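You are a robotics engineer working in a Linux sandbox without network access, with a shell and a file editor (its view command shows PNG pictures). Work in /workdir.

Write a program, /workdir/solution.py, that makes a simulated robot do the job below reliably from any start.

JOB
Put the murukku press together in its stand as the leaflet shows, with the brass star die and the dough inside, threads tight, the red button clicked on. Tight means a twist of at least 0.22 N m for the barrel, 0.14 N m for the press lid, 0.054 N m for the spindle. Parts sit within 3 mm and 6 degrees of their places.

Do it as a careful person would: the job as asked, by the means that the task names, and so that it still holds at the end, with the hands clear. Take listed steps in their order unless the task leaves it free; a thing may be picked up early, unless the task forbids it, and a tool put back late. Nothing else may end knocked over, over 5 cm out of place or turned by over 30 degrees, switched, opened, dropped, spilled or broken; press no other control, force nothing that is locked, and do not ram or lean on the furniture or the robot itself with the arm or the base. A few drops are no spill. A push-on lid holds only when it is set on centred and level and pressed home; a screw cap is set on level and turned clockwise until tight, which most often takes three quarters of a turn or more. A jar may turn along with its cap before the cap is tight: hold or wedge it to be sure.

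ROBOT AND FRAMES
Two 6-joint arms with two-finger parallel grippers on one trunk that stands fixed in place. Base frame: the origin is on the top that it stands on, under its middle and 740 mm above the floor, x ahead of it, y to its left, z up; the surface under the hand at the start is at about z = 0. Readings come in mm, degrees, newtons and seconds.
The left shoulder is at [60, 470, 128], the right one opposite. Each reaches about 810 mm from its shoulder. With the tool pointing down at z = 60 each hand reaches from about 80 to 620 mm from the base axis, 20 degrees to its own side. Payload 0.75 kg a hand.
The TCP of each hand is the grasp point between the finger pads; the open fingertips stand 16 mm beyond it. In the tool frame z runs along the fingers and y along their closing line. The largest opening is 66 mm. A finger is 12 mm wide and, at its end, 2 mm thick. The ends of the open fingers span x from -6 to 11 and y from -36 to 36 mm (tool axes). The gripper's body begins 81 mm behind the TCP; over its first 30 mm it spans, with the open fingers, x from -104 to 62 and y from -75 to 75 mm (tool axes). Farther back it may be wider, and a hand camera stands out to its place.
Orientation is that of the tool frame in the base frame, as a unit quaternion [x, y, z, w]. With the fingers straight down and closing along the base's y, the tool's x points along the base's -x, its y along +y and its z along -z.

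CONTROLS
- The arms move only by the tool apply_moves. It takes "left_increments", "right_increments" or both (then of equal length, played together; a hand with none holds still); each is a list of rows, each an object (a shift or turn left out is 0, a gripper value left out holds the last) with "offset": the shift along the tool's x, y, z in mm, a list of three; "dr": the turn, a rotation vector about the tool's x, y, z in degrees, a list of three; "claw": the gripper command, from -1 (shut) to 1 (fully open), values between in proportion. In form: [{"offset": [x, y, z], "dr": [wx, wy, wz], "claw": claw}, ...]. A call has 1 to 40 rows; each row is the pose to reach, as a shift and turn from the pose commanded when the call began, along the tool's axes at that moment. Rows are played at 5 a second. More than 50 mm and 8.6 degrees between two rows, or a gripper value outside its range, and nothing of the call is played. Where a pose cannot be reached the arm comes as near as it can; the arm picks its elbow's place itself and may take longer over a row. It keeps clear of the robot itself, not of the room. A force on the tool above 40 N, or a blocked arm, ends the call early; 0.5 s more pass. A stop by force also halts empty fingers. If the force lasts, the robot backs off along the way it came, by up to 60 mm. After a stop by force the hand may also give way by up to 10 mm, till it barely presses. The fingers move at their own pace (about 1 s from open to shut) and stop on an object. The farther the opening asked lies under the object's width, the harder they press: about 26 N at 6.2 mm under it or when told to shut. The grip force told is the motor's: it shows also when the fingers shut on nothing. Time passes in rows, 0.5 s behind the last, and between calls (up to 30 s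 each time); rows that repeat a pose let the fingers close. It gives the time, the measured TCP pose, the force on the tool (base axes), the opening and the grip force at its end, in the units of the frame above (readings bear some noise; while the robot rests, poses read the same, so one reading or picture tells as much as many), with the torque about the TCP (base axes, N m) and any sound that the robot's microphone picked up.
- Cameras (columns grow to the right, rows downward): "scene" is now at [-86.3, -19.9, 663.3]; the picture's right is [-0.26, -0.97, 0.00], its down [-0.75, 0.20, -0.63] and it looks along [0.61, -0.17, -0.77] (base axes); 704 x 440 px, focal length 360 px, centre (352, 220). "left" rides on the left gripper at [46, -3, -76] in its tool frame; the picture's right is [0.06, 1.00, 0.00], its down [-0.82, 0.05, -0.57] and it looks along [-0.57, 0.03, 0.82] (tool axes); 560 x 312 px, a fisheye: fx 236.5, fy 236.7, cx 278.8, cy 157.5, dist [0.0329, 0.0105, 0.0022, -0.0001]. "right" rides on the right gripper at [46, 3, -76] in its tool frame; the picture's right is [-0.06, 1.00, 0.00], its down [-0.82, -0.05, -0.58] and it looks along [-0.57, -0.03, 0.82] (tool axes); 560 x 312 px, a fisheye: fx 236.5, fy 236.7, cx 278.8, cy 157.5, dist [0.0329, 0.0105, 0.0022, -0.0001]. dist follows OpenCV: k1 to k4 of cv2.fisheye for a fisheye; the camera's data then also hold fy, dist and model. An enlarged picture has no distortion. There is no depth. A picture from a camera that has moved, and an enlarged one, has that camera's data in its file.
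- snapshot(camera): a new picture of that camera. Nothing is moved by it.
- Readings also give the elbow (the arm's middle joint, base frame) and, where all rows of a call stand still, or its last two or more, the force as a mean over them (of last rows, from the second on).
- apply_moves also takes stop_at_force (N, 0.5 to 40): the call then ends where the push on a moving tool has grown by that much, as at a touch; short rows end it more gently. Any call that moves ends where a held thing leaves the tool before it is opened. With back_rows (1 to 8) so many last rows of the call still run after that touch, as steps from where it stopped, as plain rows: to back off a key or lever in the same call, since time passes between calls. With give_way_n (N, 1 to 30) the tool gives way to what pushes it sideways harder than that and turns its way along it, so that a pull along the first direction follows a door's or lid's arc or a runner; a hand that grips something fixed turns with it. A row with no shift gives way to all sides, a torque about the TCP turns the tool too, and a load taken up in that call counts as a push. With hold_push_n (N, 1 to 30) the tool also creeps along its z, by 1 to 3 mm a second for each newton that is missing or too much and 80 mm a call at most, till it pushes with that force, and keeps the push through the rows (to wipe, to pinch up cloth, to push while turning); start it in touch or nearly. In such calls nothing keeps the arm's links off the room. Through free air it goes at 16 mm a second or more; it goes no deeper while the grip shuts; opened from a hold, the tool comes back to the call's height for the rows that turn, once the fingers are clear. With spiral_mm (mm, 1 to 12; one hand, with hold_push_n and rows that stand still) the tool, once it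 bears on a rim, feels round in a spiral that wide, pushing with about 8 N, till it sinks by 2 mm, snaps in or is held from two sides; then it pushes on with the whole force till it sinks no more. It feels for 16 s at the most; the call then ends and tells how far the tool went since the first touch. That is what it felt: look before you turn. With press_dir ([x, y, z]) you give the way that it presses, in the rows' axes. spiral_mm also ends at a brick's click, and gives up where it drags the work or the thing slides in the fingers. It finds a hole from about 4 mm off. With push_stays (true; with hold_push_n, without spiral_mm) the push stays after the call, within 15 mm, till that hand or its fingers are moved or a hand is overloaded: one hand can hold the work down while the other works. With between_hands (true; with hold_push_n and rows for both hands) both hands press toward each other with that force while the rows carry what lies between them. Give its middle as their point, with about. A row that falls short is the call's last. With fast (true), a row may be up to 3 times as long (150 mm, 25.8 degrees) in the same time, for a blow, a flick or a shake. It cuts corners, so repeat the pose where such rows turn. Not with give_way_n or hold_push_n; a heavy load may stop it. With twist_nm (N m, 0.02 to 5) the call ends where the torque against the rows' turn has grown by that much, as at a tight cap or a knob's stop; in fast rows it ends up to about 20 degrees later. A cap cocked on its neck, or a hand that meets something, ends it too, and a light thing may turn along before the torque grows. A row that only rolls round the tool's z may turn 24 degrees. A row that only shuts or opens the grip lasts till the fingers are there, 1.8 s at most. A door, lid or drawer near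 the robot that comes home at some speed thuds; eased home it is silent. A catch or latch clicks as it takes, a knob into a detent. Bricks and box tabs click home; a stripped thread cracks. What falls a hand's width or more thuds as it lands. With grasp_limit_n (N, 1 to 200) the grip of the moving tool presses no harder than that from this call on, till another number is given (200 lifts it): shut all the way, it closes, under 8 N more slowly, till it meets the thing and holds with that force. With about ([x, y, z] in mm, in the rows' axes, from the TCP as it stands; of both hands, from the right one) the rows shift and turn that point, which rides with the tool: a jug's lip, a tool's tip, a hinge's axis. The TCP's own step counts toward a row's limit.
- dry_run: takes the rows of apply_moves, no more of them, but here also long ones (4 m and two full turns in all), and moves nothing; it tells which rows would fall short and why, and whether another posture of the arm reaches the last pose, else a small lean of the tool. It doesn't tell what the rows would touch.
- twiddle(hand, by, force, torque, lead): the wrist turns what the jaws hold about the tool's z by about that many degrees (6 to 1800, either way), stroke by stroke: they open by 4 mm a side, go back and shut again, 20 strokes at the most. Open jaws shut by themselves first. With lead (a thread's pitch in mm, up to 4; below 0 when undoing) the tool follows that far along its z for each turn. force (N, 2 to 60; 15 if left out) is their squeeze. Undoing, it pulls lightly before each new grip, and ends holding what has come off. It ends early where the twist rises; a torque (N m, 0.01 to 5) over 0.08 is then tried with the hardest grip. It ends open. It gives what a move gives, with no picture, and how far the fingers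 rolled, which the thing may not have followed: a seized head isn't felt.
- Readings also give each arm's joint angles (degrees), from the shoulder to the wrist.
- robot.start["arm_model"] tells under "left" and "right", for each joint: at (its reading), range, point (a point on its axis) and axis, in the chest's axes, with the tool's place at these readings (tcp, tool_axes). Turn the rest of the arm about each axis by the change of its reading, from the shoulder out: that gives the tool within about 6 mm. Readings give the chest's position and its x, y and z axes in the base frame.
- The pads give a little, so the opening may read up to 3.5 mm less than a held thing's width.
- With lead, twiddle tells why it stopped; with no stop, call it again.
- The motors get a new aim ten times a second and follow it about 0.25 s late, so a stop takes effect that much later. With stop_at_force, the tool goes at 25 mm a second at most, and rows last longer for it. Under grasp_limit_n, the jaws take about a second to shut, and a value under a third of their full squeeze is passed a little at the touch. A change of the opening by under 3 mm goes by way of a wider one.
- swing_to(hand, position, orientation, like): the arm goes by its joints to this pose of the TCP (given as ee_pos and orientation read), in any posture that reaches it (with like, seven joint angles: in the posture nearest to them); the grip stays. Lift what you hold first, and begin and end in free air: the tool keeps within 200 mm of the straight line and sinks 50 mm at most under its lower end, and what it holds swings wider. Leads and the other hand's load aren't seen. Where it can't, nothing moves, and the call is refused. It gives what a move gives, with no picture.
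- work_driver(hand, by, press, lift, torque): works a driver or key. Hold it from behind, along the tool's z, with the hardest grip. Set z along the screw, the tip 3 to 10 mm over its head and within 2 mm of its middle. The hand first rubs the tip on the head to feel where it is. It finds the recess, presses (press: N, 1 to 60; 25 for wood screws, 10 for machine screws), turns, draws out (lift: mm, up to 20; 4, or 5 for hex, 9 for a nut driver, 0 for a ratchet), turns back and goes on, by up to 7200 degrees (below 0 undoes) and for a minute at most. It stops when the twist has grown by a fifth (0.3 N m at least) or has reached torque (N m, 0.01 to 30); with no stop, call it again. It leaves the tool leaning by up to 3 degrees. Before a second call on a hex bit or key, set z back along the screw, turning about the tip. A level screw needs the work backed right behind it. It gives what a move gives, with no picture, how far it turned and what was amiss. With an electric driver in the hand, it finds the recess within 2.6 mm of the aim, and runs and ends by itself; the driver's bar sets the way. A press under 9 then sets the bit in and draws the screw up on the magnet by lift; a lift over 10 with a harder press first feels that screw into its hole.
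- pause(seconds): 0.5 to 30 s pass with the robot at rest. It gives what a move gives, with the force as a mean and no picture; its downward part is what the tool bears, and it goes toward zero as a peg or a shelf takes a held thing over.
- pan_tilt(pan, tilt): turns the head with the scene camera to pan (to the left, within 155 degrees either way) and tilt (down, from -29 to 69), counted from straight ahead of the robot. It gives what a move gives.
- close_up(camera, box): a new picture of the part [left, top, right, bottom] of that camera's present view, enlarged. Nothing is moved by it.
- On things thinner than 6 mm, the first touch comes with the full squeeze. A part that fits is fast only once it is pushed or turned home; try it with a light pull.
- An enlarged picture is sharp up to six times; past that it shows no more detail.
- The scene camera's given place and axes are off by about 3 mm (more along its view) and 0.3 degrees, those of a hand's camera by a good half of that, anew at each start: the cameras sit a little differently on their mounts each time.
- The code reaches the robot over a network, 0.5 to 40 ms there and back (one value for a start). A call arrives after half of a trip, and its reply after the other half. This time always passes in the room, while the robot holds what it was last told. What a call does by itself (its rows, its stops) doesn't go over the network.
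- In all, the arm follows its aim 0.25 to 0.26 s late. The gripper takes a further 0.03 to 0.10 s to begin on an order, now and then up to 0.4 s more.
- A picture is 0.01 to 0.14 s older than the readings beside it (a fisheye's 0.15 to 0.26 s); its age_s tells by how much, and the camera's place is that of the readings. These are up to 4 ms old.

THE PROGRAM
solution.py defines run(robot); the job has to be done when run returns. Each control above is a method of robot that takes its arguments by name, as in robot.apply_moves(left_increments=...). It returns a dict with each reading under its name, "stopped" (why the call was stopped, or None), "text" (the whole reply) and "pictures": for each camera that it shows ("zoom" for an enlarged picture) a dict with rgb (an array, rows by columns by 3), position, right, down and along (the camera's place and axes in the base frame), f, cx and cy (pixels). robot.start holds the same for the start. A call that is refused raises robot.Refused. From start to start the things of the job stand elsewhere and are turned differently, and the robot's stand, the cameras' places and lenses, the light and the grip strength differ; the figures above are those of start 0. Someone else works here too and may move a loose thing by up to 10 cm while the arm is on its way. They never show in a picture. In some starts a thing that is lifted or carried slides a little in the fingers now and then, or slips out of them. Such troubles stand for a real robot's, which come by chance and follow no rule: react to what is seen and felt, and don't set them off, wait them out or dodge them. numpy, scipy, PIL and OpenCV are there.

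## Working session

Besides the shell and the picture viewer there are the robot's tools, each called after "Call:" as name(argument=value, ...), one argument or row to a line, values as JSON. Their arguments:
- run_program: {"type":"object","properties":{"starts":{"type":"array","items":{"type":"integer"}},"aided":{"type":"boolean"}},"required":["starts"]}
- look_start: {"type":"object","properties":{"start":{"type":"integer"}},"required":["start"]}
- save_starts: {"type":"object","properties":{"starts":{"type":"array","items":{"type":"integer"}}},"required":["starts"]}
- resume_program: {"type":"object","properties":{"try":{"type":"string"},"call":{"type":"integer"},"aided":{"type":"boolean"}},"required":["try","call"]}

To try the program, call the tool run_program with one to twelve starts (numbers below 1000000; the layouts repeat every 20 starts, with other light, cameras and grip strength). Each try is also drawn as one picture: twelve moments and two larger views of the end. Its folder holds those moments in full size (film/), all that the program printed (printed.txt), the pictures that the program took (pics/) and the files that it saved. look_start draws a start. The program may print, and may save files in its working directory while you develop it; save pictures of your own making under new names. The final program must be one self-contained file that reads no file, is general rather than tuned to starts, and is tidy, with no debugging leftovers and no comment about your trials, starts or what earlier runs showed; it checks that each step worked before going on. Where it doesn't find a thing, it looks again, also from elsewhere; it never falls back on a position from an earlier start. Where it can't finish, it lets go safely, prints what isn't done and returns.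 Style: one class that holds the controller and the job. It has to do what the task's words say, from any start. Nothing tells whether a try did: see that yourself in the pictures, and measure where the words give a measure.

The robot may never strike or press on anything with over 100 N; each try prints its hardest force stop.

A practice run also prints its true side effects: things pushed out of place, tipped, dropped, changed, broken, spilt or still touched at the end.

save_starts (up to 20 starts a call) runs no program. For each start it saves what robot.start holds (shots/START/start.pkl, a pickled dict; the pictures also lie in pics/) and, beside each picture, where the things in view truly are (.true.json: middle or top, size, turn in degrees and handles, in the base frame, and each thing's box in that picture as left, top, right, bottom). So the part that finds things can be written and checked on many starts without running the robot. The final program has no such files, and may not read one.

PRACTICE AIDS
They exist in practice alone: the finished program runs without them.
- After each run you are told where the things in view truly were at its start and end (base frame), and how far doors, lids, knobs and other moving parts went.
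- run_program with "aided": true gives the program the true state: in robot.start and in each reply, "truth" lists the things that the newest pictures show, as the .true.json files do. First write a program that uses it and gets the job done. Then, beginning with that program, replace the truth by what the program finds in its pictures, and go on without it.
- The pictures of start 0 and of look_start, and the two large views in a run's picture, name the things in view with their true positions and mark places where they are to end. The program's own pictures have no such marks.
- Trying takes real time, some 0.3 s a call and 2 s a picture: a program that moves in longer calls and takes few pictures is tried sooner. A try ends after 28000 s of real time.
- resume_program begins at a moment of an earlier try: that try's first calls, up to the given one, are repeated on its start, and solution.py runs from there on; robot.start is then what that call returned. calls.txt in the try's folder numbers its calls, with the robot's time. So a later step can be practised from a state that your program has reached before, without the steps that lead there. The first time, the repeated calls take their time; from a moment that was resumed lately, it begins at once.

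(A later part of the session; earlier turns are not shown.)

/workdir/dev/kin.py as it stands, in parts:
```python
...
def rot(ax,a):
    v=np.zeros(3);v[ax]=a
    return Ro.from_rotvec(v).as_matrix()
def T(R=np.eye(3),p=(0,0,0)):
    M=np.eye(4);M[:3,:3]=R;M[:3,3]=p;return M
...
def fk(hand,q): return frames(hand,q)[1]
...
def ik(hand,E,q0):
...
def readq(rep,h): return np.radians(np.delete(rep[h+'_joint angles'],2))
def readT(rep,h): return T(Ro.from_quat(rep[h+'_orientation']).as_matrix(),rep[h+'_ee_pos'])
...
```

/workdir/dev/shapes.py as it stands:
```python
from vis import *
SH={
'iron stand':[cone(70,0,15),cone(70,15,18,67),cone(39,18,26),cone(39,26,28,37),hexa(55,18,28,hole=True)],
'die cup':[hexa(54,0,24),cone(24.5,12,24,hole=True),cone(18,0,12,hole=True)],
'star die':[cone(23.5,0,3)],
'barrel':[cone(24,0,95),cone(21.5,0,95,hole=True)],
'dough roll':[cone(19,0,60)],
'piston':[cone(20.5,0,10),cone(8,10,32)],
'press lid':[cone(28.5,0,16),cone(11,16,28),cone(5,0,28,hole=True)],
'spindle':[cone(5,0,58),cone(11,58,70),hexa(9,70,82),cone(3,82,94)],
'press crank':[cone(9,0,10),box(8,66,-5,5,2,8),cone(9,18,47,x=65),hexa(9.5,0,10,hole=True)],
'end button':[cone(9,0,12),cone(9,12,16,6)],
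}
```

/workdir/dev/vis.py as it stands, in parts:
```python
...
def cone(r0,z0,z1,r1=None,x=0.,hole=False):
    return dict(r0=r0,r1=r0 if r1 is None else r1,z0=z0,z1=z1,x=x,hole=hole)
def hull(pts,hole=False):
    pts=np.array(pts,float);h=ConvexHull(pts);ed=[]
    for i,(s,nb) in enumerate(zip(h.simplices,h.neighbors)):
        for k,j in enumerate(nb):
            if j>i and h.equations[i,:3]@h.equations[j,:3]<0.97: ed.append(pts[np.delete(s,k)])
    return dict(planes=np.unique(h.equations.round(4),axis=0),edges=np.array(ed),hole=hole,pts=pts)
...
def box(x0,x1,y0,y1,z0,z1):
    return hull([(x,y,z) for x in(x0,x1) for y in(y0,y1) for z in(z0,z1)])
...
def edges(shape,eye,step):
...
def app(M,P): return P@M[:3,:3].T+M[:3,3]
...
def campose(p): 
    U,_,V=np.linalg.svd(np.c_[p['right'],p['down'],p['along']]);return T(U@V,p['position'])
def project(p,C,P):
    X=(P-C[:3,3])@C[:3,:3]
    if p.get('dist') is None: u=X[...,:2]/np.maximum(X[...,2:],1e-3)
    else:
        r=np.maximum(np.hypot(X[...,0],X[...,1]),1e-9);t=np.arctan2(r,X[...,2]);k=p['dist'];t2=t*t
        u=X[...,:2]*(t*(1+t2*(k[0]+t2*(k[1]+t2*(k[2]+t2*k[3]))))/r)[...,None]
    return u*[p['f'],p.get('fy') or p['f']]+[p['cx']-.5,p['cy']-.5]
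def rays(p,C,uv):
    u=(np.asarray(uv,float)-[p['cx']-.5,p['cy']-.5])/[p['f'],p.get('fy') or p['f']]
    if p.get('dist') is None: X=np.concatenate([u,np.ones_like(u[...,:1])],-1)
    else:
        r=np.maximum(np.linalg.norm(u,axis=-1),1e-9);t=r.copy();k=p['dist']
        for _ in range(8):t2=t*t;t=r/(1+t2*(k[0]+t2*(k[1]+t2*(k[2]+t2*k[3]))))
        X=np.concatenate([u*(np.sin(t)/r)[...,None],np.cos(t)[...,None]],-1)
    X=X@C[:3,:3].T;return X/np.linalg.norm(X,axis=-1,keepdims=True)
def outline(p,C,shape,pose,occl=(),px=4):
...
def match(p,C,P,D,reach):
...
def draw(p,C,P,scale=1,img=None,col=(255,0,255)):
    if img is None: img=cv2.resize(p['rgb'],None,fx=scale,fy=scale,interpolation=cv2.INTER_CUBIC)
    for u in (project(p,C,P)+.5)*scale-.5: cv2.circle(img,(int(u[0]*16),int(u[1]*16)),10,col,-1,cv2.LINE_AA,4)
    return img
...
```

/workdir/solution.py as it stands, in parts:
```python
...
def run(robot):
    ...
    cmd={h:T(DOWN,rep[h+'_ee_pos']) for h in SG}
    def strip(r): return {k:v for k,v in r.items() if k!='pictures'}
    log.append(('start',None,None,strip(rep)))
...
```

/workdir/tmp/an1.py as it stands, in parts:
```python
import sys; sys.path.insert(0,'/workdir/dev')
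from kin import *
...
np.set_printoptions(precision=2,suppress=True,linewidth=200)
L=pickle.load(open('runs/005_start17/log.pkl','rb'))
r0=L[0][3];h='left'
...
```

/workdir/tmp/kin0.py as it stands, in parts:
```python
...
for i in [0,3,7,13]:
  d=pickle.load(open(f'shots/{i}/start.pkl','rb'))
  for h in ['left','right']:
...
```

View /workdir/tmp/a.png

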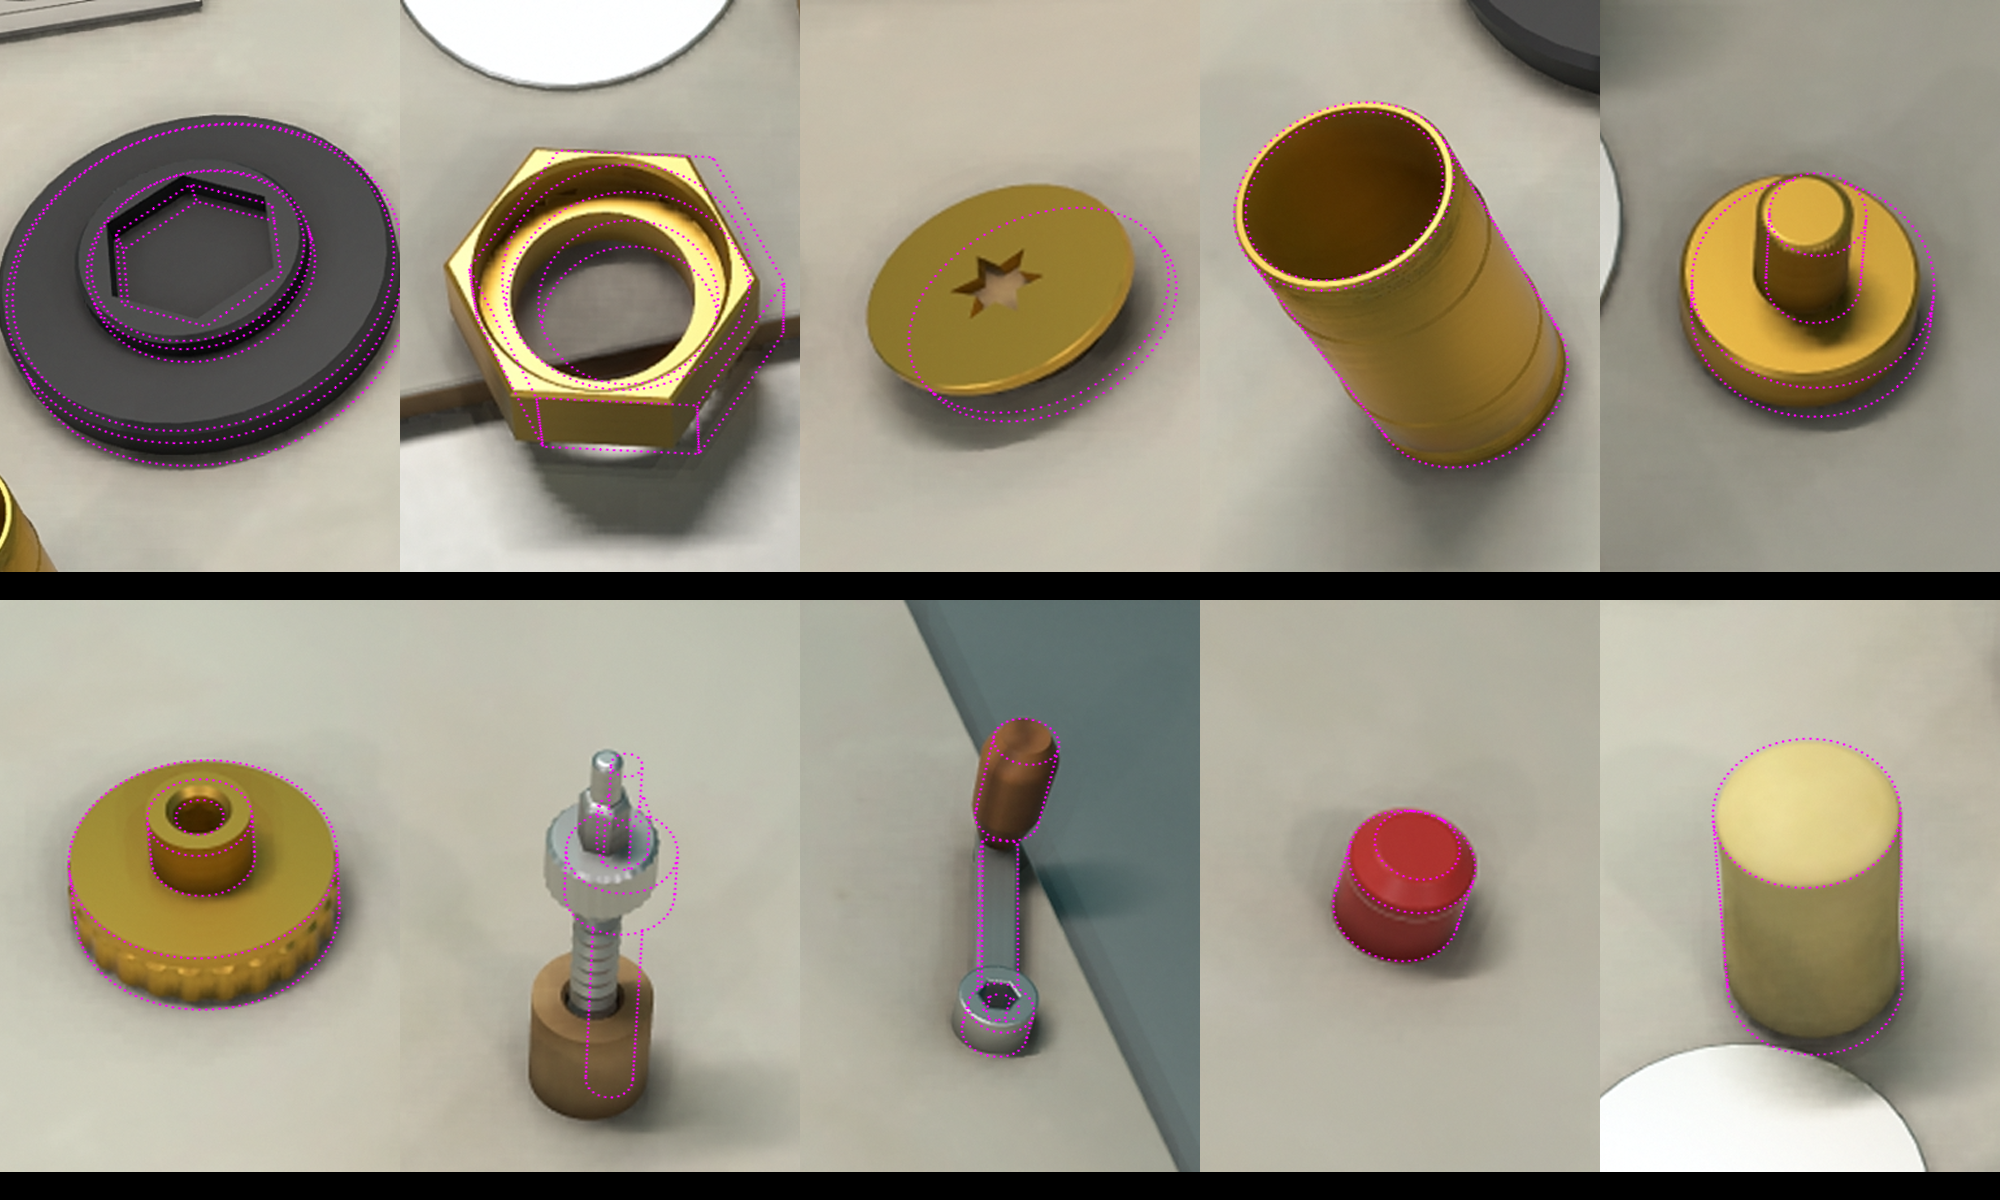

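```bash
cd /workdir; cat >> dev/vis.py <<'EOF'

def logT(M): return np.r_[M[:3,3],Ro.from_matrix(M[:3,:3]).as_rotvec()]
def expT(x): return T(Ro.from_rotvec(x[3:]).as_matrix(),x[:3])
class Block:
    def __init__(s,pose,mm=0,deg=0):
        s.prior=pose.copy();s.pose=pose.copy();s.sig=np.r_[np.broadcast_to(mm,3),np.radians(np.broadcast_to(deg,3))]+1e-6
def chain(c):
    M=np.eye(4)
    for b in c:M=M@(b.pose if isinstance(b,Block) else b)
    return M
def edge_maps(p,spread):
    key=('maps',spread)
    if key not in p:
        if 'img' not in p:p['img']=cv2.GaussianBlur(np.sqrt(p['rgb'].astype(np.float32)+8)*16,(0,0),0.7)
        gx=cv2.Sobel(p['img'],-1,1,0,scale=1/8);gy=cv2.Sobel(p['img'],-1,0,1,scale=1/8);M=[]
        for a in np.arange(8)*np.pi/8:
            al=np.linalg.norm(gx*np.float32(np.cos(a))+gy*np.float32(np.sin(a)),axis=2);ac=np.linalg.norm(gy*np.float32(np.cos(a))-gx*np.float32(np.sin(a)),axis=2)
            g=np.maximum(al-1.5*ac,0);g=g/(g+6)
            if spread>1:g=cv2.dilate(g,np.ones((spread,spread),np.uint8))
            M.append(cv2.GaussianBlur(g,(0,0),0.5+spread/4))
        p[key]=np.array(M)
    return p[key]
def normals(p,C,P,D):
    uv=project(p,C,P);t=project(p,C,P+0.1*D)-uv
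    return uv,np.round(np.arctan2(t[...,0],-t[...,1])/(np.pi/8)).astype(int)%8
def support(p,uv,bins,spread):
    M=edge_maps(p,spread);h,w=M.shape[1:];u=np.round(uv).astype(int)
    return M[bins,np.clip(u[...,1],0,h-1),np.clip(u[...,0],0,w-1)].mean(-1)
def fit(views,reaches,dump=None):
    """views: (picture, camera chain, [(shape, chain)], [(shape, chain, margin)])"""
    blocks=[]
    for p,cc,bodies,occ in views:
        for c in [cc]+[c for s,c in bodies]:
            blocks+=[b for b in c if isinstance(b,Block) and b not in blocks]
    n=6*len(blocks);sig=np.concatenate([b.sig for b in blocks]);pts={}
    for it,reach in enumerate(reaches):
        A=np.eye(n);rhs=-np.concatenate([logT(np.linalg.inv(b.prior)@b.pose) for b in blocks])/sig;stats=[]
        for vi,(p,cc,bodies,occ) in enumerate(views):
            C=chain(cc);poses=[chain(c) for s,c in bodies]
            for bi,(shape,bc) in enumerate(bodies):
                B=poses[bi]
                if it%3==0:
                    others=[(s,q,0.15) for k,((s,c),q) in enumerate(zip(bodies,poses)) if k!=bi]+[(s,chain(c),m) for s,c,m in occ]
                    P,D=outline(p,C,shape,B,others);pts[vi,bi]=app(np.linalg.inv(B),P),D@B[:3,:3]
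                P,D=pts[vi,bi];P=app(B,P);D=D@B[:3,:3].T
                if len(P)<4:stats.append((0,0));continue
                scale=p['f']/np.linalg.norm(P-C[:3,3],axis=1).mean()
                r=max(2.0,reach*scale)
                uv,nn,off,g=match(p,C,P,D,r)
                G=np.stack([((project(p,C,P+0.01*e)-uv)*nn).sum(1)/0.01 for e in np.eye(3)],1)
                J=np.zeros((len(P),n))
                for c,sg in((bc,1),(cc,-1)):
                    W=np.eye(4)
                    for b in c:
                        W=W@(b.pose if isinstance(b,Block) else b)
                        if isinstance(b,Block):
                            k=6*blocks.index(b);J[:,k:k+6]+=sg*np.c_[G@W[:3,:3],np.cross(P-W[:3,3],G)@W[:3,:3]]
                w=g/(g+6)/(1+(off/(0.4*r))**2)/(0.3**2+(0.1*scale)**2)/(1+len(P)/40)
                J=J*sig;A+=(J.T*w)@J;rhs+=(J.T*w)@off
                stats.append((len(P),np.mean((g>2.5)&(abs(off)<max(1.2,0.5*scale)))))
                if dump is not None and it==len(reaches)-1:dump.append((vi,bi,pts[vi,bi][0],off,g,G@B[:3,:3],scale))
        x=np.linalg.solve(A,rhs)*sig
        for k,b in enumerate(blocks):b.pose=b.pose@expT(x[6*k:6*k+6])
    cov=np.linalg.inv(A)*np.outer(sig,sig)
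    for k,b in enumerate(blocks):b.cov=cov[6*k:6*k+6,6*k:6*k+6]
    return stats
def show(view,scale=1):
    p,cc,bodies,occ=view;C=chain(cc);img=None
    for bi,(s,c) in enumerate(bodies):
        others=[(s2,chain(c2),0.15) for k,(s2,c2) in enumerate(bodies) if k!=bi]+[(s2,chain(c2),m) for s2,c2,m in occ]
        img=draw(p,C,outline(p,C,s,chain(c),others,px=5/scale)[0],scale,img)
    return img
def slide(p,C,shape,B,mm,occ=()):
    P,D=outline(p,C,shape,B,occ);uv,bins=normals(p,C,P,D)
    c=P.mean(0);scale=p['f']/np.linalg.norm(c-C[:3,3]);R=mm*scale;st=max(1,int(R/20));g=np.arange(-R,R+1,st)
    S=np.stack(np.meshgrid(g,g),-1).reshape(-1,2)
    sc=support(p,uv[None]+S[:,None],bins[None],st+1);s=S[sc.argmax()]
    d=rays(p,C,project(p,C,c)+s);c2=C[:3,3]+d*(c[2]-C[2,3])/d[2]
    return T(p=c2-c)@B,sc.max()
def finger(w,s):
    y=w/2
    return hull([(x,s*(y+t),z) for x,t,z in[(-6,0,16),(6,0,16),(-6,2,16),(6,2,16),(-30,0,-60),(30,0,-60),(-30,30,-50),(30,30,-50)]])
EOF
cat > tmp/ov.py <<'EOF'
import sys; sys.path.insert(0,'/workdir/dev')
from kin import *; from shapes import *
import json,pickle
from PIL import Image
np.set_printoptions(precision=2,suppress=True,linewidth=200)
L=pickle.load(open('runs/005_start17/log.pkl','rb'))
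k=[i for i,e in enumerate(L) if e[0]=='pic'][3]
p=L[k][2];r=L[k-1][3];H=readT(r,'left');C=campose(p);print(np.linalg.inv(H)@C)
d=pickle.load(open('shots/17/start.pkl','rb'));print(np.linalg.inv(readT(d,'right'))@campose(d['pictures']['right']))
im=cv2.resize((255*(p['rgb']/255)**.5).astype(np.uint8),None,fx=3,fy=3,interpolation=cv2.INTER_CUBIC)
for s in(1,-1):
    P,D=edges([finger(66,s)],np.zeros(3),1.);draw(p,C,app(H,P),3,im)
Image.fromarray(im).save('tmp/a.png')
EOF
python3 tmp/ov.py
```

```text
[[  0.06  -0.82  -0.57  46.19]
 [  1.     0.05   0.03  -2.28]
 [  0.    -0.58   0.82 -74.73]
 [  0.     0.     0.     1.  ]]
[[ -0.06  -0.82  -0.57  46.89]
 [  1.    -0.05  -0.04   4.38]
 [  0.    -0.58   0.82 -75.42]
 [  0.     0.     0.     1.  ]]
```

View /workdir/tmp/a.png

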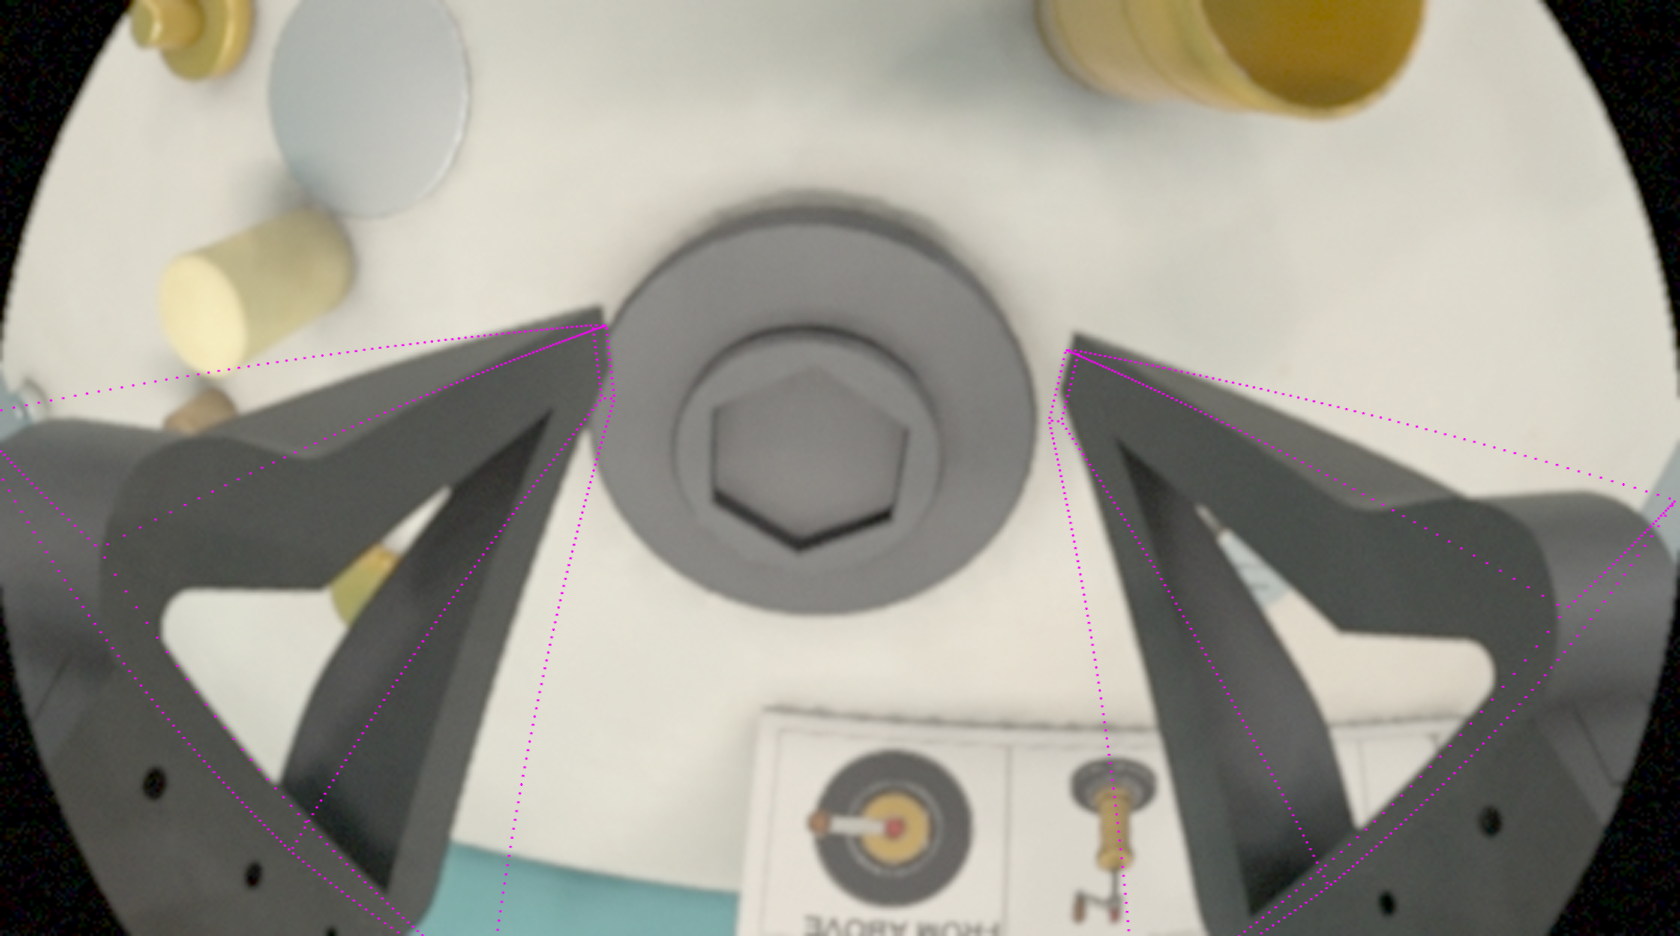

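```bash
cd /workdir; cat > tmp/ov.py <<'EOF'
import sys; sys.path.insert(0,'/workdir/dev')
from kin import *; from shapes import *
import json,pickle
from PIL import Image
np.set_printoptions(precision=2,suppress=True,linewidth=200)
for h in ['left','right']:
  Ms=[]
  W=np.zeros((200*4,200*10,3),np.uint8)
  for i in range(20):
    d=pickle.load(open(f'shots/{i}/start.pkl','rb'));p=d['pictures'][h]
    H=fk(h,ik(h,readT(d,h),readq(d,h)))
    M=np.linalg.inv(H)@campose(p);Ms.append(M)
    uv=project(p,M,np.array([[6,-33,16],[6,33,16.]]))
    if h=='left':print(i,M[:3,3],np.degrees(logT(np.linalg.inv(Ms[0])@M)[3:]),p['f'],p['fy'],p['cx'],p['cy'],p['dist'],uv.ravel(),d[h+'_gripper_width'])
    im=cv2.resize((255*(p['rgb']/255)**.5).astype(np.uint8),None,fx=5,fy=5,interpolation=cv2.INTER_CUBIC)
    for s in(1,-1):
        P,D=edges([finger(66,s)],np.zeros(3),1.);draw(p,M,P,5,im)
    for k,x in enumerate((195,362)):
        W[(i//5)*200:(i//5)*200+200,(i%5*2+k)*200:(i%5*2+k)*200+200]=im[470:670,x*5-100:x*5+100]
  print(np.mean([M[:3,3] for M in Ms],0),np.std([M[:3,3] for M in Ms],0))
  Image.fromarray(W).resize((1500,600)).save(f'tmp/{h}.png')
EOF
python3 tmp/ov.py
```

```text
0 [ 46.82  -3.11 -75.22] [-0. -0. -0.] 236.5 236.7 278.8 157.5 [ 0.03  0.01  0.   -0.  ] [203.3  109.24 355.37 117.9 ] 66.1
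1 [ 46.44  -2.61 -75.31] [-0.09  0.1   0.04] 236.5 236.7 278.8 157.5 [ 0.03  0.01  0.   -0.  ] [201.74 107.97 354.02 116.5 ] 65.7
2 [ 46.23  -2.3  -75.61] [-0.09 -0.1   0.23] 236.5 236.7 278.8 157.5 [ 0.03  0.01  0.   -0.  ] [201.83 107.54 353.93 115.48] 65.9
3 [ 46.8   -2.84 -74.98] [-0.19  0.16  0.04] 236.5 236.7 278.8 157.5 [ 0.03  0.01  0.   -0.  ] [201.84 108.67 354.29 117.23] 65.9
4 [ 46.52  -3.21 -75.02] [-0.19  0.11 -0.05] 236.5 236.7 278.8 157.5 [ 0.03  0.01  0.   -0.  ] [202.92 107.95 355.46 116.83] 65.9
5 [ 46.54  -2.52 -75.21] [-0.18  0.05  0.07] 236.5 236.7 278.8 157.5 [ 0.03  0.01  0.   -0.  ] [201.62 107.98 354.   116.41] 66.0
6 [ 46.43  -3.22 -75.12] [-0.15  0.07  0.2 ] 236.5 236.7 278.8 157.5 [ 0.03  0.01  0.   -0.  ] [202.92 108.14 355.43 116.33] 66.1
7 [ 46.23  -2.41 -75.11] [-0.22  0.08  0.16] 236.5 236.7 278.8 157.5 [ 0.03  0.01  0.   -0.  ] [201.04 107.37 353.78 115.56] 65.7
8 [ 46.64  -2.96 -75.33] [-0.18 -0.03  0.05] 236.5 236.7 278.8 157.5 [ 0.03  0.01  0.   -0.  ] [203.06 108.07 355.18 116.59] 65.9
9 [ 46.33  -2.41 -75.21] [-0.04  0.08  0.09] 236.5 236.7 278.8 157.5 [ 0.03  0.01  0.   -0.  ] [201.21 108.13 353.71 116.5 ] 65.7
10 [ 46.38  -3.01 -75.33] [-0.07 -0.01  0.09] 236.5 236.7 278.8 157.5 [ 0.03  0.01  0.   -0.  ] [203.01 108.   355.28 116.45] 65.8
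11 [ 46.44  -2.36 -75.5 ] [-0.23  0.04  0.11] 236.5 236.7 278.8 157.5 [ 0.03  0.01  0.   -0.  ] [201.45 107.35 353.55 115.62] 65.9
12 [ 47.03  -3.33 -74.72] [-0.07  0.11  0.04] 236.5 236.7 278.8 157.5 [ 0.03  0.01  0.   -0.  ] [203.02 109.93 355.58 118.55] 66.2
13 [ 46.63  -3.06 -75.51] [ 0.   -0.1   0.18] 236.5 236.7 278.8 157.5 [ 0.03  0.01  0.   -0.  ] [203.6  108.79 355.47 116.96] 65.9
14 [ 46.39  -2.91 -75.61] [-0.12 -0.06  0.05] 236.5 236.7 278.8 157.5 [ 0.03  0.01  0.   -0.  ] [203.19 107.52 355.11 116.02] 66.1
15 [ 47.03  -2.92 -75.11] [-0.07 -0.05  0.04] 236.5 236.7 278.8 157.5 [ 0.03  0.01  0.   -0.  ] [203.02 109.55 355.13 118.06] 66.2
16 [ 46.13  -2.5  -75.32] [-0.19 -0.02  0.08] 236.5 236.7 278.8 157.5 [ 0.03  0.01  0.   -0.  ] [201.84 106.99 354.37 115.39] 65.8
17 [ 46.01  -2.85 -75.29] [-0.14 -0.11  0.23] 236.5 236.7 278.8 157.5 [ 0.03  0.01  0.   -0.  ] [202.84 107.18 355.47 115.23] 66.0
18 [ 45.94  -2.66 -75.51] [-0.09 -0.    0.07] 236.5 236.7 278.8 157.5 [ 0.03  0.01  0.   -0.  ] [202.25 106.78 354.62 115.25] 65.9
19 [ 46.39  -3.06 -75.44] [-0.11  0.12  0.04] 236.5 236.7 278.8 157.5 [ 0.03  0.01  0.   -0.  ] [202.71 107.72 354.83 116.31] 66.0
[ 46.47  -2.81 -75.27] [0.29 0.31 0.22]
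[ 46.39   2.59 -75.5 ] [0.75 1.13 0.15]
```

View /workdir/tmp/left.png

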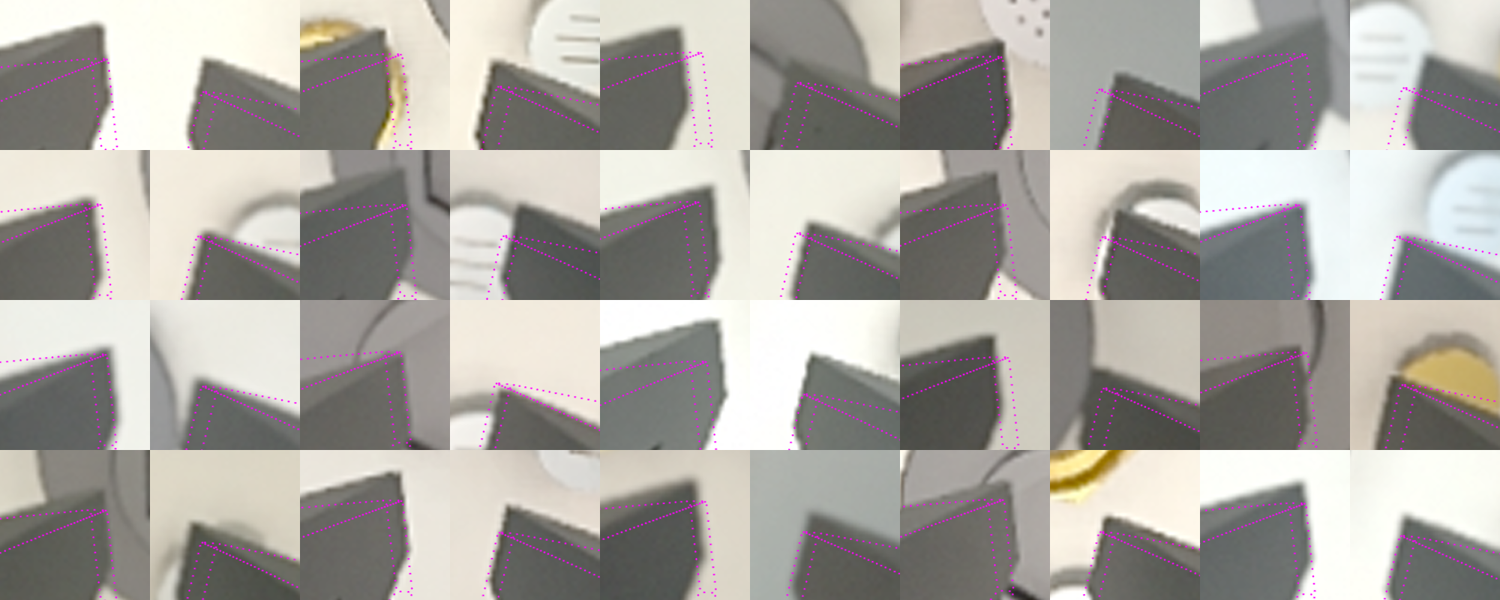

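```bash
cd /workdir; cat >> dev/shapes.py <<'EOF'
SH['holder']=[cone(12.5,0,25),cone(6,0,25,hole=True)]
SH['disc']=[cone(40,0,2)]
SH['board']=[box(-200,330,-440,440,-12,0)]
SH['die']=SH['star die']
EOF
cat > dev/util.py <<'EOF'
import sys; sys.path.insert(0,'/workdir/dev')
from kin import *; from shapes import *
import json,pickle
from PIL import Image
np.set_printoptions(precision=2,suppress=True,linewidth=200)
def load(f):
    p=json.load(open(f+'.json'));p['rgb']=np.array(Image.open(f+'.png').convert('RGB'));return p
def truth(i):
    TR={}
    for c in['left','right','scene']:TR.update({t['name']:t for t in json.load(open(f'/workdir/shots/{i%20}/pics/000_{c}.true.json'))['things']})
    return TR
def truepose(t):
    B=T(rot(2,np.radians(t['yaw'])),t['centre'][:2]+[t['foot_top_z'][0]])
    return B@T(p=(-33,0,0)) if t['name']=='press crank' else B
def sheet(ims,cols,name='tmp/a.png',scale=1):
    h=max(i.shape[0] for i in ims);w=max(i.shape[1] for i in ims);W=np.zeros((h*-(-len(ims)//cols),w*cols,3),np.uint8)
    for k,i in enumerate(ims):W[k//cols*h:k//cols*h+i.shape[0],k%cols*w:k%cols*w+i.shape[1]]=i
    if scale!=1:W=cv2.resize(W,None,fx=scale,fy=scale,interpolation=cv2.INTER_AREA)
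    Image.fromarray(W).save('/workdir/'+name)
def world(i):
    TR=truth(i);S=np.array(TR['iron stand']['centre'][:2]+[12.])
    W={n:(SH[n],truepose(t)) for n,t in TR.items() if n in SH and t['tilt']==0}
    for n in['sev die','ribbon die']:
        if n in TR:W[n]=(SH['die'],truepose(TR[n]))
    W['holder']=(SH['holder'],T(p=S+[20,-250,0]));W['board']=(SH['board'],T(p=S));W['disc']=(SH['disc'],T(p=S+[-100,-150,0]))
    return W
EOF
cat > tmp/ov.py <<'EOF'
import sys; sys.path.insert(0,'/workdir/dev')
from util import *
d='runs/004_start17/pics/'
Wd=world(17)
ns=['iron stand','die cup','star die','barrel','piston','press lid','spindle','press crank','end button','dough roll']
p0=load(d+'000_scene');C0=campose(p0);cam=Block(C0,5,.5)
views=[];ims=[]
# coarse: whole picture
v0=(p0,[cam],[(s,[B]) for n,(s,B) in Wd.items() if n not in('disc',)],[])
print(fit([v0],[14,12,10,8,6,5,4,4,4]),logT(np.linalg.inv(C0)@cam.pose))
Bs={}
for i,n in enumerate(ns):
    p=load(d+f'{i+6:03d}_zoom');Bs[n]=Block(Wd[n][1],(.3,.3,.2),(0,0,.5))
    views.append((p,[cam],[(SH[n],[Bs[n]])]+([(SH['holder'],[Wd['holder'][1]])] if n=='spindle' else []),[]))
print(fit(views,[3,3,2,2,1.5,1.5,1,1,1]),logT(np.linalg.inv(C0)@cam.pose))
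sheet([show(v,1.3)[:,258:658] for v in views],5,scale=.9)
B,sc=slide(p0,cam.pose,SH['disc'],Wd['disc'][1],50);print(B[:3,3],sc)
b=Block(B,(5,5,0));print(fit([(p0,[cam.pose],[(SH['disc'],[b])],[])],[6,5,4,4]),b.pose[:3,3])
EOF
python3 tmp/ov.py
```

```text
[(125, np.float64(0.856)), (37, np.float64(0.918918918918919)), (49, np.float64(0.9795918367346939)), (57, np.float64(0.9824561403508771)), (76, np.float64(0.8026315789473685)), (90, np.float64(0.7777777777777778)), (82, np.float64(0.7682926829268293)), (60, np.float64(0.7166666666666667)), (34, np.float64(0.8529411764705882)), (328, np.float64(0.8597560975609756)), (36, np.float64(0.8611111111111112)), (37, np.float64(0.8108108108108109)), (34, np.float64(0.7941176470588235)), (602, np.float64(0.8853820598006644))] [ 0.74  1.07  3.12  0.    0.01 -0.01]
[(1028, np.float64(0.622568093385214)), (724, np.float64(0.6712707182320442)), (198, np.float64(0.696969696969697)), (397, np.float64(0.6876574307304786)), (366, np.float64(0.8715846994535519)), (405, np.float64(0.5456790123456791)), (277, np.float64(0.8194945848375451)), (166, np.float64(0.9337349397590361)), (314, np.float64(0.4968152866242038)), (202, np.float64(0.8811881188118812)), (268, np.float64(0.5373134328358209))] [ 2.14  2.69  2.76  0.    0.   -0.01]
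[294.28 -70.39  12.  ] 0.7050121
[(62, np.float64(1.0))] [296.68 -69.72  12.  ]
```

View /workdir/tmp/a.png

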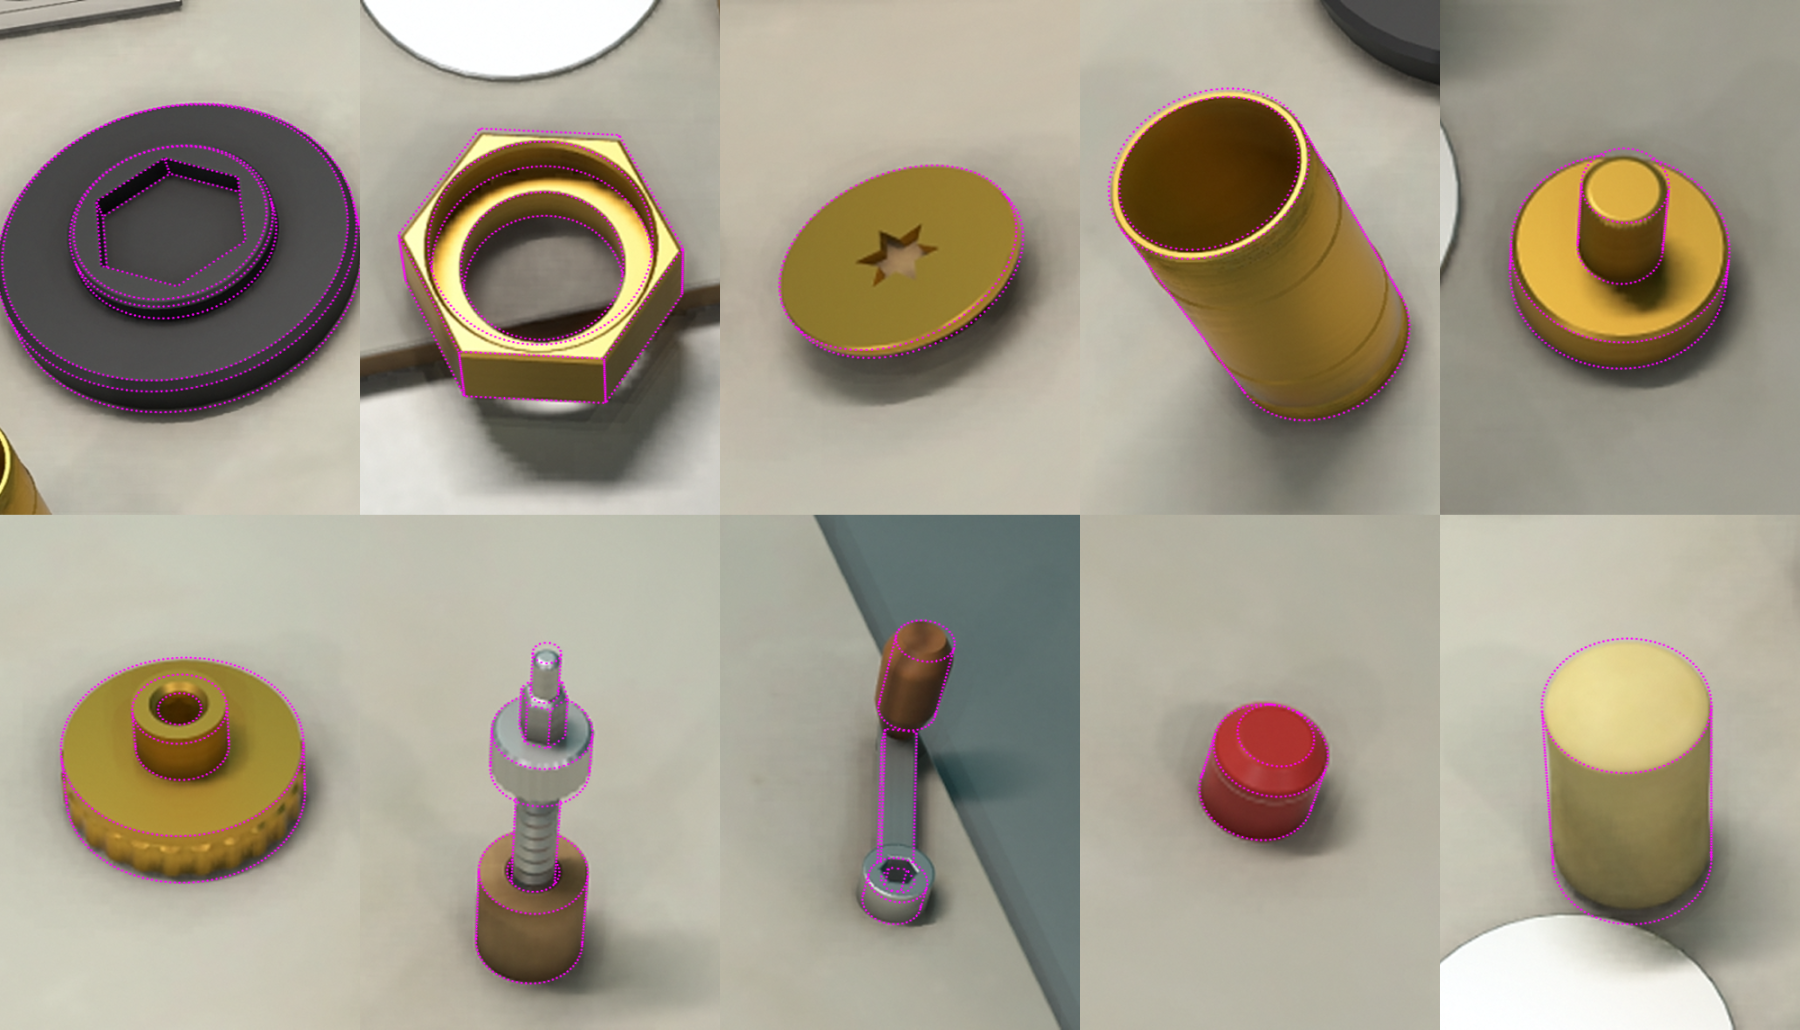

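```bash
cd /workdir; cat >> dev/vis.py <<'EOF'
def finger(w,s):
    y=w/2
    return hull([(x,s*(y+t),z) for x,t,z in[(-4,0,16),(8,0,16),(-4,2,16),(8,2,16),(-22,0,-60),(25,0,-60),(-22,38,-45),(27,38,-45),(27,38,-80),(25,0,-80)]])
def swivel(p,C,bodies,occ,deg,step):
    PD=[outline(p,C,s,B,occ,px=6) for s,B in bodies];P=np.vstack([a for a,b in PD]);D=np.vstack([b for a,b in PD])
    wt=np.concatenate([np.full(len(a),1/(len(a)+40)) for a,b in PD]);wt/=wt.mean()
    uv,bins=normals(p,C,P,D)
    J=np.stack([project(p,C@expT(np.r_[0,0,0,np.radians(e)]),P)-uv for e in np.eye(3)])
    g=np.arange(-deg,deg+.01,step);S=np.stack(np.meshgrid(g,g,g),-1).reshape(-1,3);S=S[np.linalg.norm(S,axis=1)<=deg]
    M=edge_maps(p,int(step*5));h,w=M.shape[1:]
    u=np.round(uv+np.tensordot(S,J,1)).astype(int)
    sc=(M[bins,np.clip(u[...,1],0,h-1),np.clip(u[...,0],0,w-1)]*wt).mean(-1)
    return C@expT(np.r_[0,0,0,np.radians(S[sc.argmax()])]),sc.max()
EOF
cat > tmp/loc.py <<'EOF'
import sys,time; sys.path.insert(0,'/workdir/dev')
from util import *
Wd=world(17)
L=pickle.load(open('runs/005_start17/log.pkl','rb'))
ims=[];out=[];F=[finger(66,1),finger(66,-1)]
for k,e in enumerate(L):
    if e[0]!='pic':continue
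    t0=time.time()
    p=e[2];r=L[k-1][3];q=ik('left',readT(r,'left'),readq(r,'left'));H=fk('left',q);C=campose(p);M=np.linalg.inv(H)@C
    C1,sc=swivel(p,C,list(Wd.values()),[([f],H,-2) for f in F],9,1.)
    hb=Block(C1@np.linalg.inv(M),10,3)
    v=(p,[hb,M],[(s,[B]) for s,B in Wd.values()],[([f],[hb],-2) for f in F])
    st=fit([v],[12,10,8,6,5,4,3,3,2,2,2,2])
    n=np.array(st);d=hb.pose[:3,3]-H[:3,3];w=Ro.from_matrix(hb.pose[:3,:3]@H[:3,:3].T).as_rotvec(degrees=True)
    print(len(out),f'{sc:.2f} {n[:,0]@n[:,1]/n[:,0].sum():.2f}',H[:3,3].round(),d,w,np.sqrt(np.diag(hb.cov))[:3],f'{time.time()-t0:.1f}')
    out.append((q,hb.pose,hb.cov,M));ims.append(show(v))
pickle.dump(out,open('tmp/loc.pkl','wb'))
sheet([ims[i] for i in[0,2,3,12,13,14,16,21,30]],3)
EOF
python3 tmp/loc.py
```

```text
0 0.64 0.74 [381. 332. 173.] [-2.14  2.8   3.16] [-3.88  1.47  4.09] [0.17 0.17 0.14] 0.7
1 0.60 0.79 [378. 204. 167.] [-1.67  5.54  1.07] [-3.04  3.32  5.33] [0.1  0.14 0.09] 0.9
2 0.59 0.83 [349. 103. 166.] [0.9  7.34 1.96] [-2.38  3.85  4.25] [0.09 0.19 0.1 ] 0.9
3 0.50 0.67 [332.  81. 134.] [-0.12  2.34  4.16] [-1.66  3.99  2.99] [0.07 0.19 0.16] 0.8
4 0.52 0.68 [336.  82. 128.] [-1.57  1.18  2.43] [-1.78  3.92  4.22] [0.06 0.18 0.14] 0.7
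5 0.49 0.74 [333.  82. 122.] [-0.83  1.89  2.61] [-1.98  3.88  4.32] [0.06 0.16 0.13] 0.7
6 0.49 0.71 [329.  88. 121.] [-1.43  0.95  2.25] [-1.76  3.9   4.28] [0.06 0.17 0.14] 0.8
7 0.52 0.70 [330.  85. 128.] [-1.24  1.61  2.22] [-1.72  3.93  4.27] [0.06 0.17 0.14] 0.8
8 0.53 0.69 [331.  84. 137.] [-1.24  1.61  2.15] [-1.74  3.97  4.12] [0.07 0.2  0.16] 0.8
9 0.52 0.67 [332.  82. 132.] [-0.98  1.29  2.9 ] [-1.6   3.98  4.14] [0.07 0.19 0.14] 0.8
10 0.57 0.74 [332.  82. 129.] [-2.06  1.25  2.61] [-2.25  4.27  5.51] [0.09 0.14 0.11] 0.7
11 0.57 0.78 [330.  83. 128.] [-1.33  2.31  1.35] [-1.97  3.76  3.19] [0.07 0.12 0.1 ] 0.5
12 0.58 0.79 [329.  80. 122.] [1.71 4.03 0.37] [-1.97  4.58  6.05] [0.07 0.13 0.09] 0.6
13 0.59 0.74 [330.  82. 165.] [ 5.2   7.7  -4.04] [-1.96  5.41  5.21] [0.12 0.16 0.14] 0.7
14 0.61 0.73 [302.  36. 148.] [ 1.82  7.13 -2.38] [-2.29  3.19  3.43] [0.07 0.1  0.07] 0.6
15 0.64 0.78 [250.  81. 191.] [-0.69  2.25  0.51] [-1.43  3.52  3.52] [0.12 0.13 0.14] 0.7
16 0.65 0.67 [201.  50. 161.] [ 0.02  6.17 -0.15] [-0.55  4.82  4.31] [0.14 0.21 0.2 ] 0.7
17 0.64 0.66 [199. 248. 182.] [-5.38 -3.31 -0.05] [-1.96  4.21  4.33] [0.16 0.18 0.19] 0.6
18 0.63 0.76 [276. 382. 190.] [-1.   -7.08  3.37] [-4.08  2.09  4.17] [0.18 0.27 0.21] 0.7
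19 0.63 0.74 [417. 255. 188.] [-6.08  1.21  2.65] [-3.69  2.5   4.77] [0.13 0.2  0.22] 0.7
20 0.57 0.74 [458. 174. 147.] [-5.16  4.87  4.44] [-3.13  3.03  4.51] [0.13 0.15 0.28] 0.9
21 0.58 0.76 [394.  83. 107.] [0.77 3.05 2.06] [-2.64  3.7   3.14] [0.08 0.11 0.12] 0.9
22 0.59 0.74 [401.  82. 107.] [-0.53  1.39  1.36] [-2.6   3.69  3.84] [0.08 0.11 0.13] 0.8
23 0.57 0.75 [397.  83.  97.] [-0.18  2.02  1.34] [-2.58  3.68  4.02] [0.08 0.1  0.11] 0.7
24 0.59 0.74 [394.  89.  99.] [-0.95  0.59  1.07] [-2.56  3.71  4.06] [0.08 0.1  0.1 ] 0.6
25 0.60 0.76 [395.  84. 108.] [-0.27  2.12  1.35] [-2.58  3.73  4.02] [0.08 0.11 0.11] 0.6
26 0.59 0.75 [395.  84. 113.] [-0.47  1.97  1.5 ] [-2.6   3.74  3.92] [0.08 0.11 0.11] 0.7
27 0.61 0.74 [397.  81. 113.] [-0.51  1.6   1.58] [-2.57  3.78  3.87] [0.09 0.11 0.13] 0.9
28 0.63 0.75 [395.  83. 160.] [-0.17  1.62 -3.58] [-2.55  3.79  3.21] [0.1  0.17 0.16] 0.8
29 0.59 0.86 [395.  79. 191.] [1.08 2.67 1.72] [-2.05  5.07  3.77] [0.14 0.17 0.22] 0.8
30 0.52 0.71 [330.  84. 128.] [0.13 1.43 3.29] [-1.89  3.43  3.52] [0.06 0.17 0.14] 0.6
```

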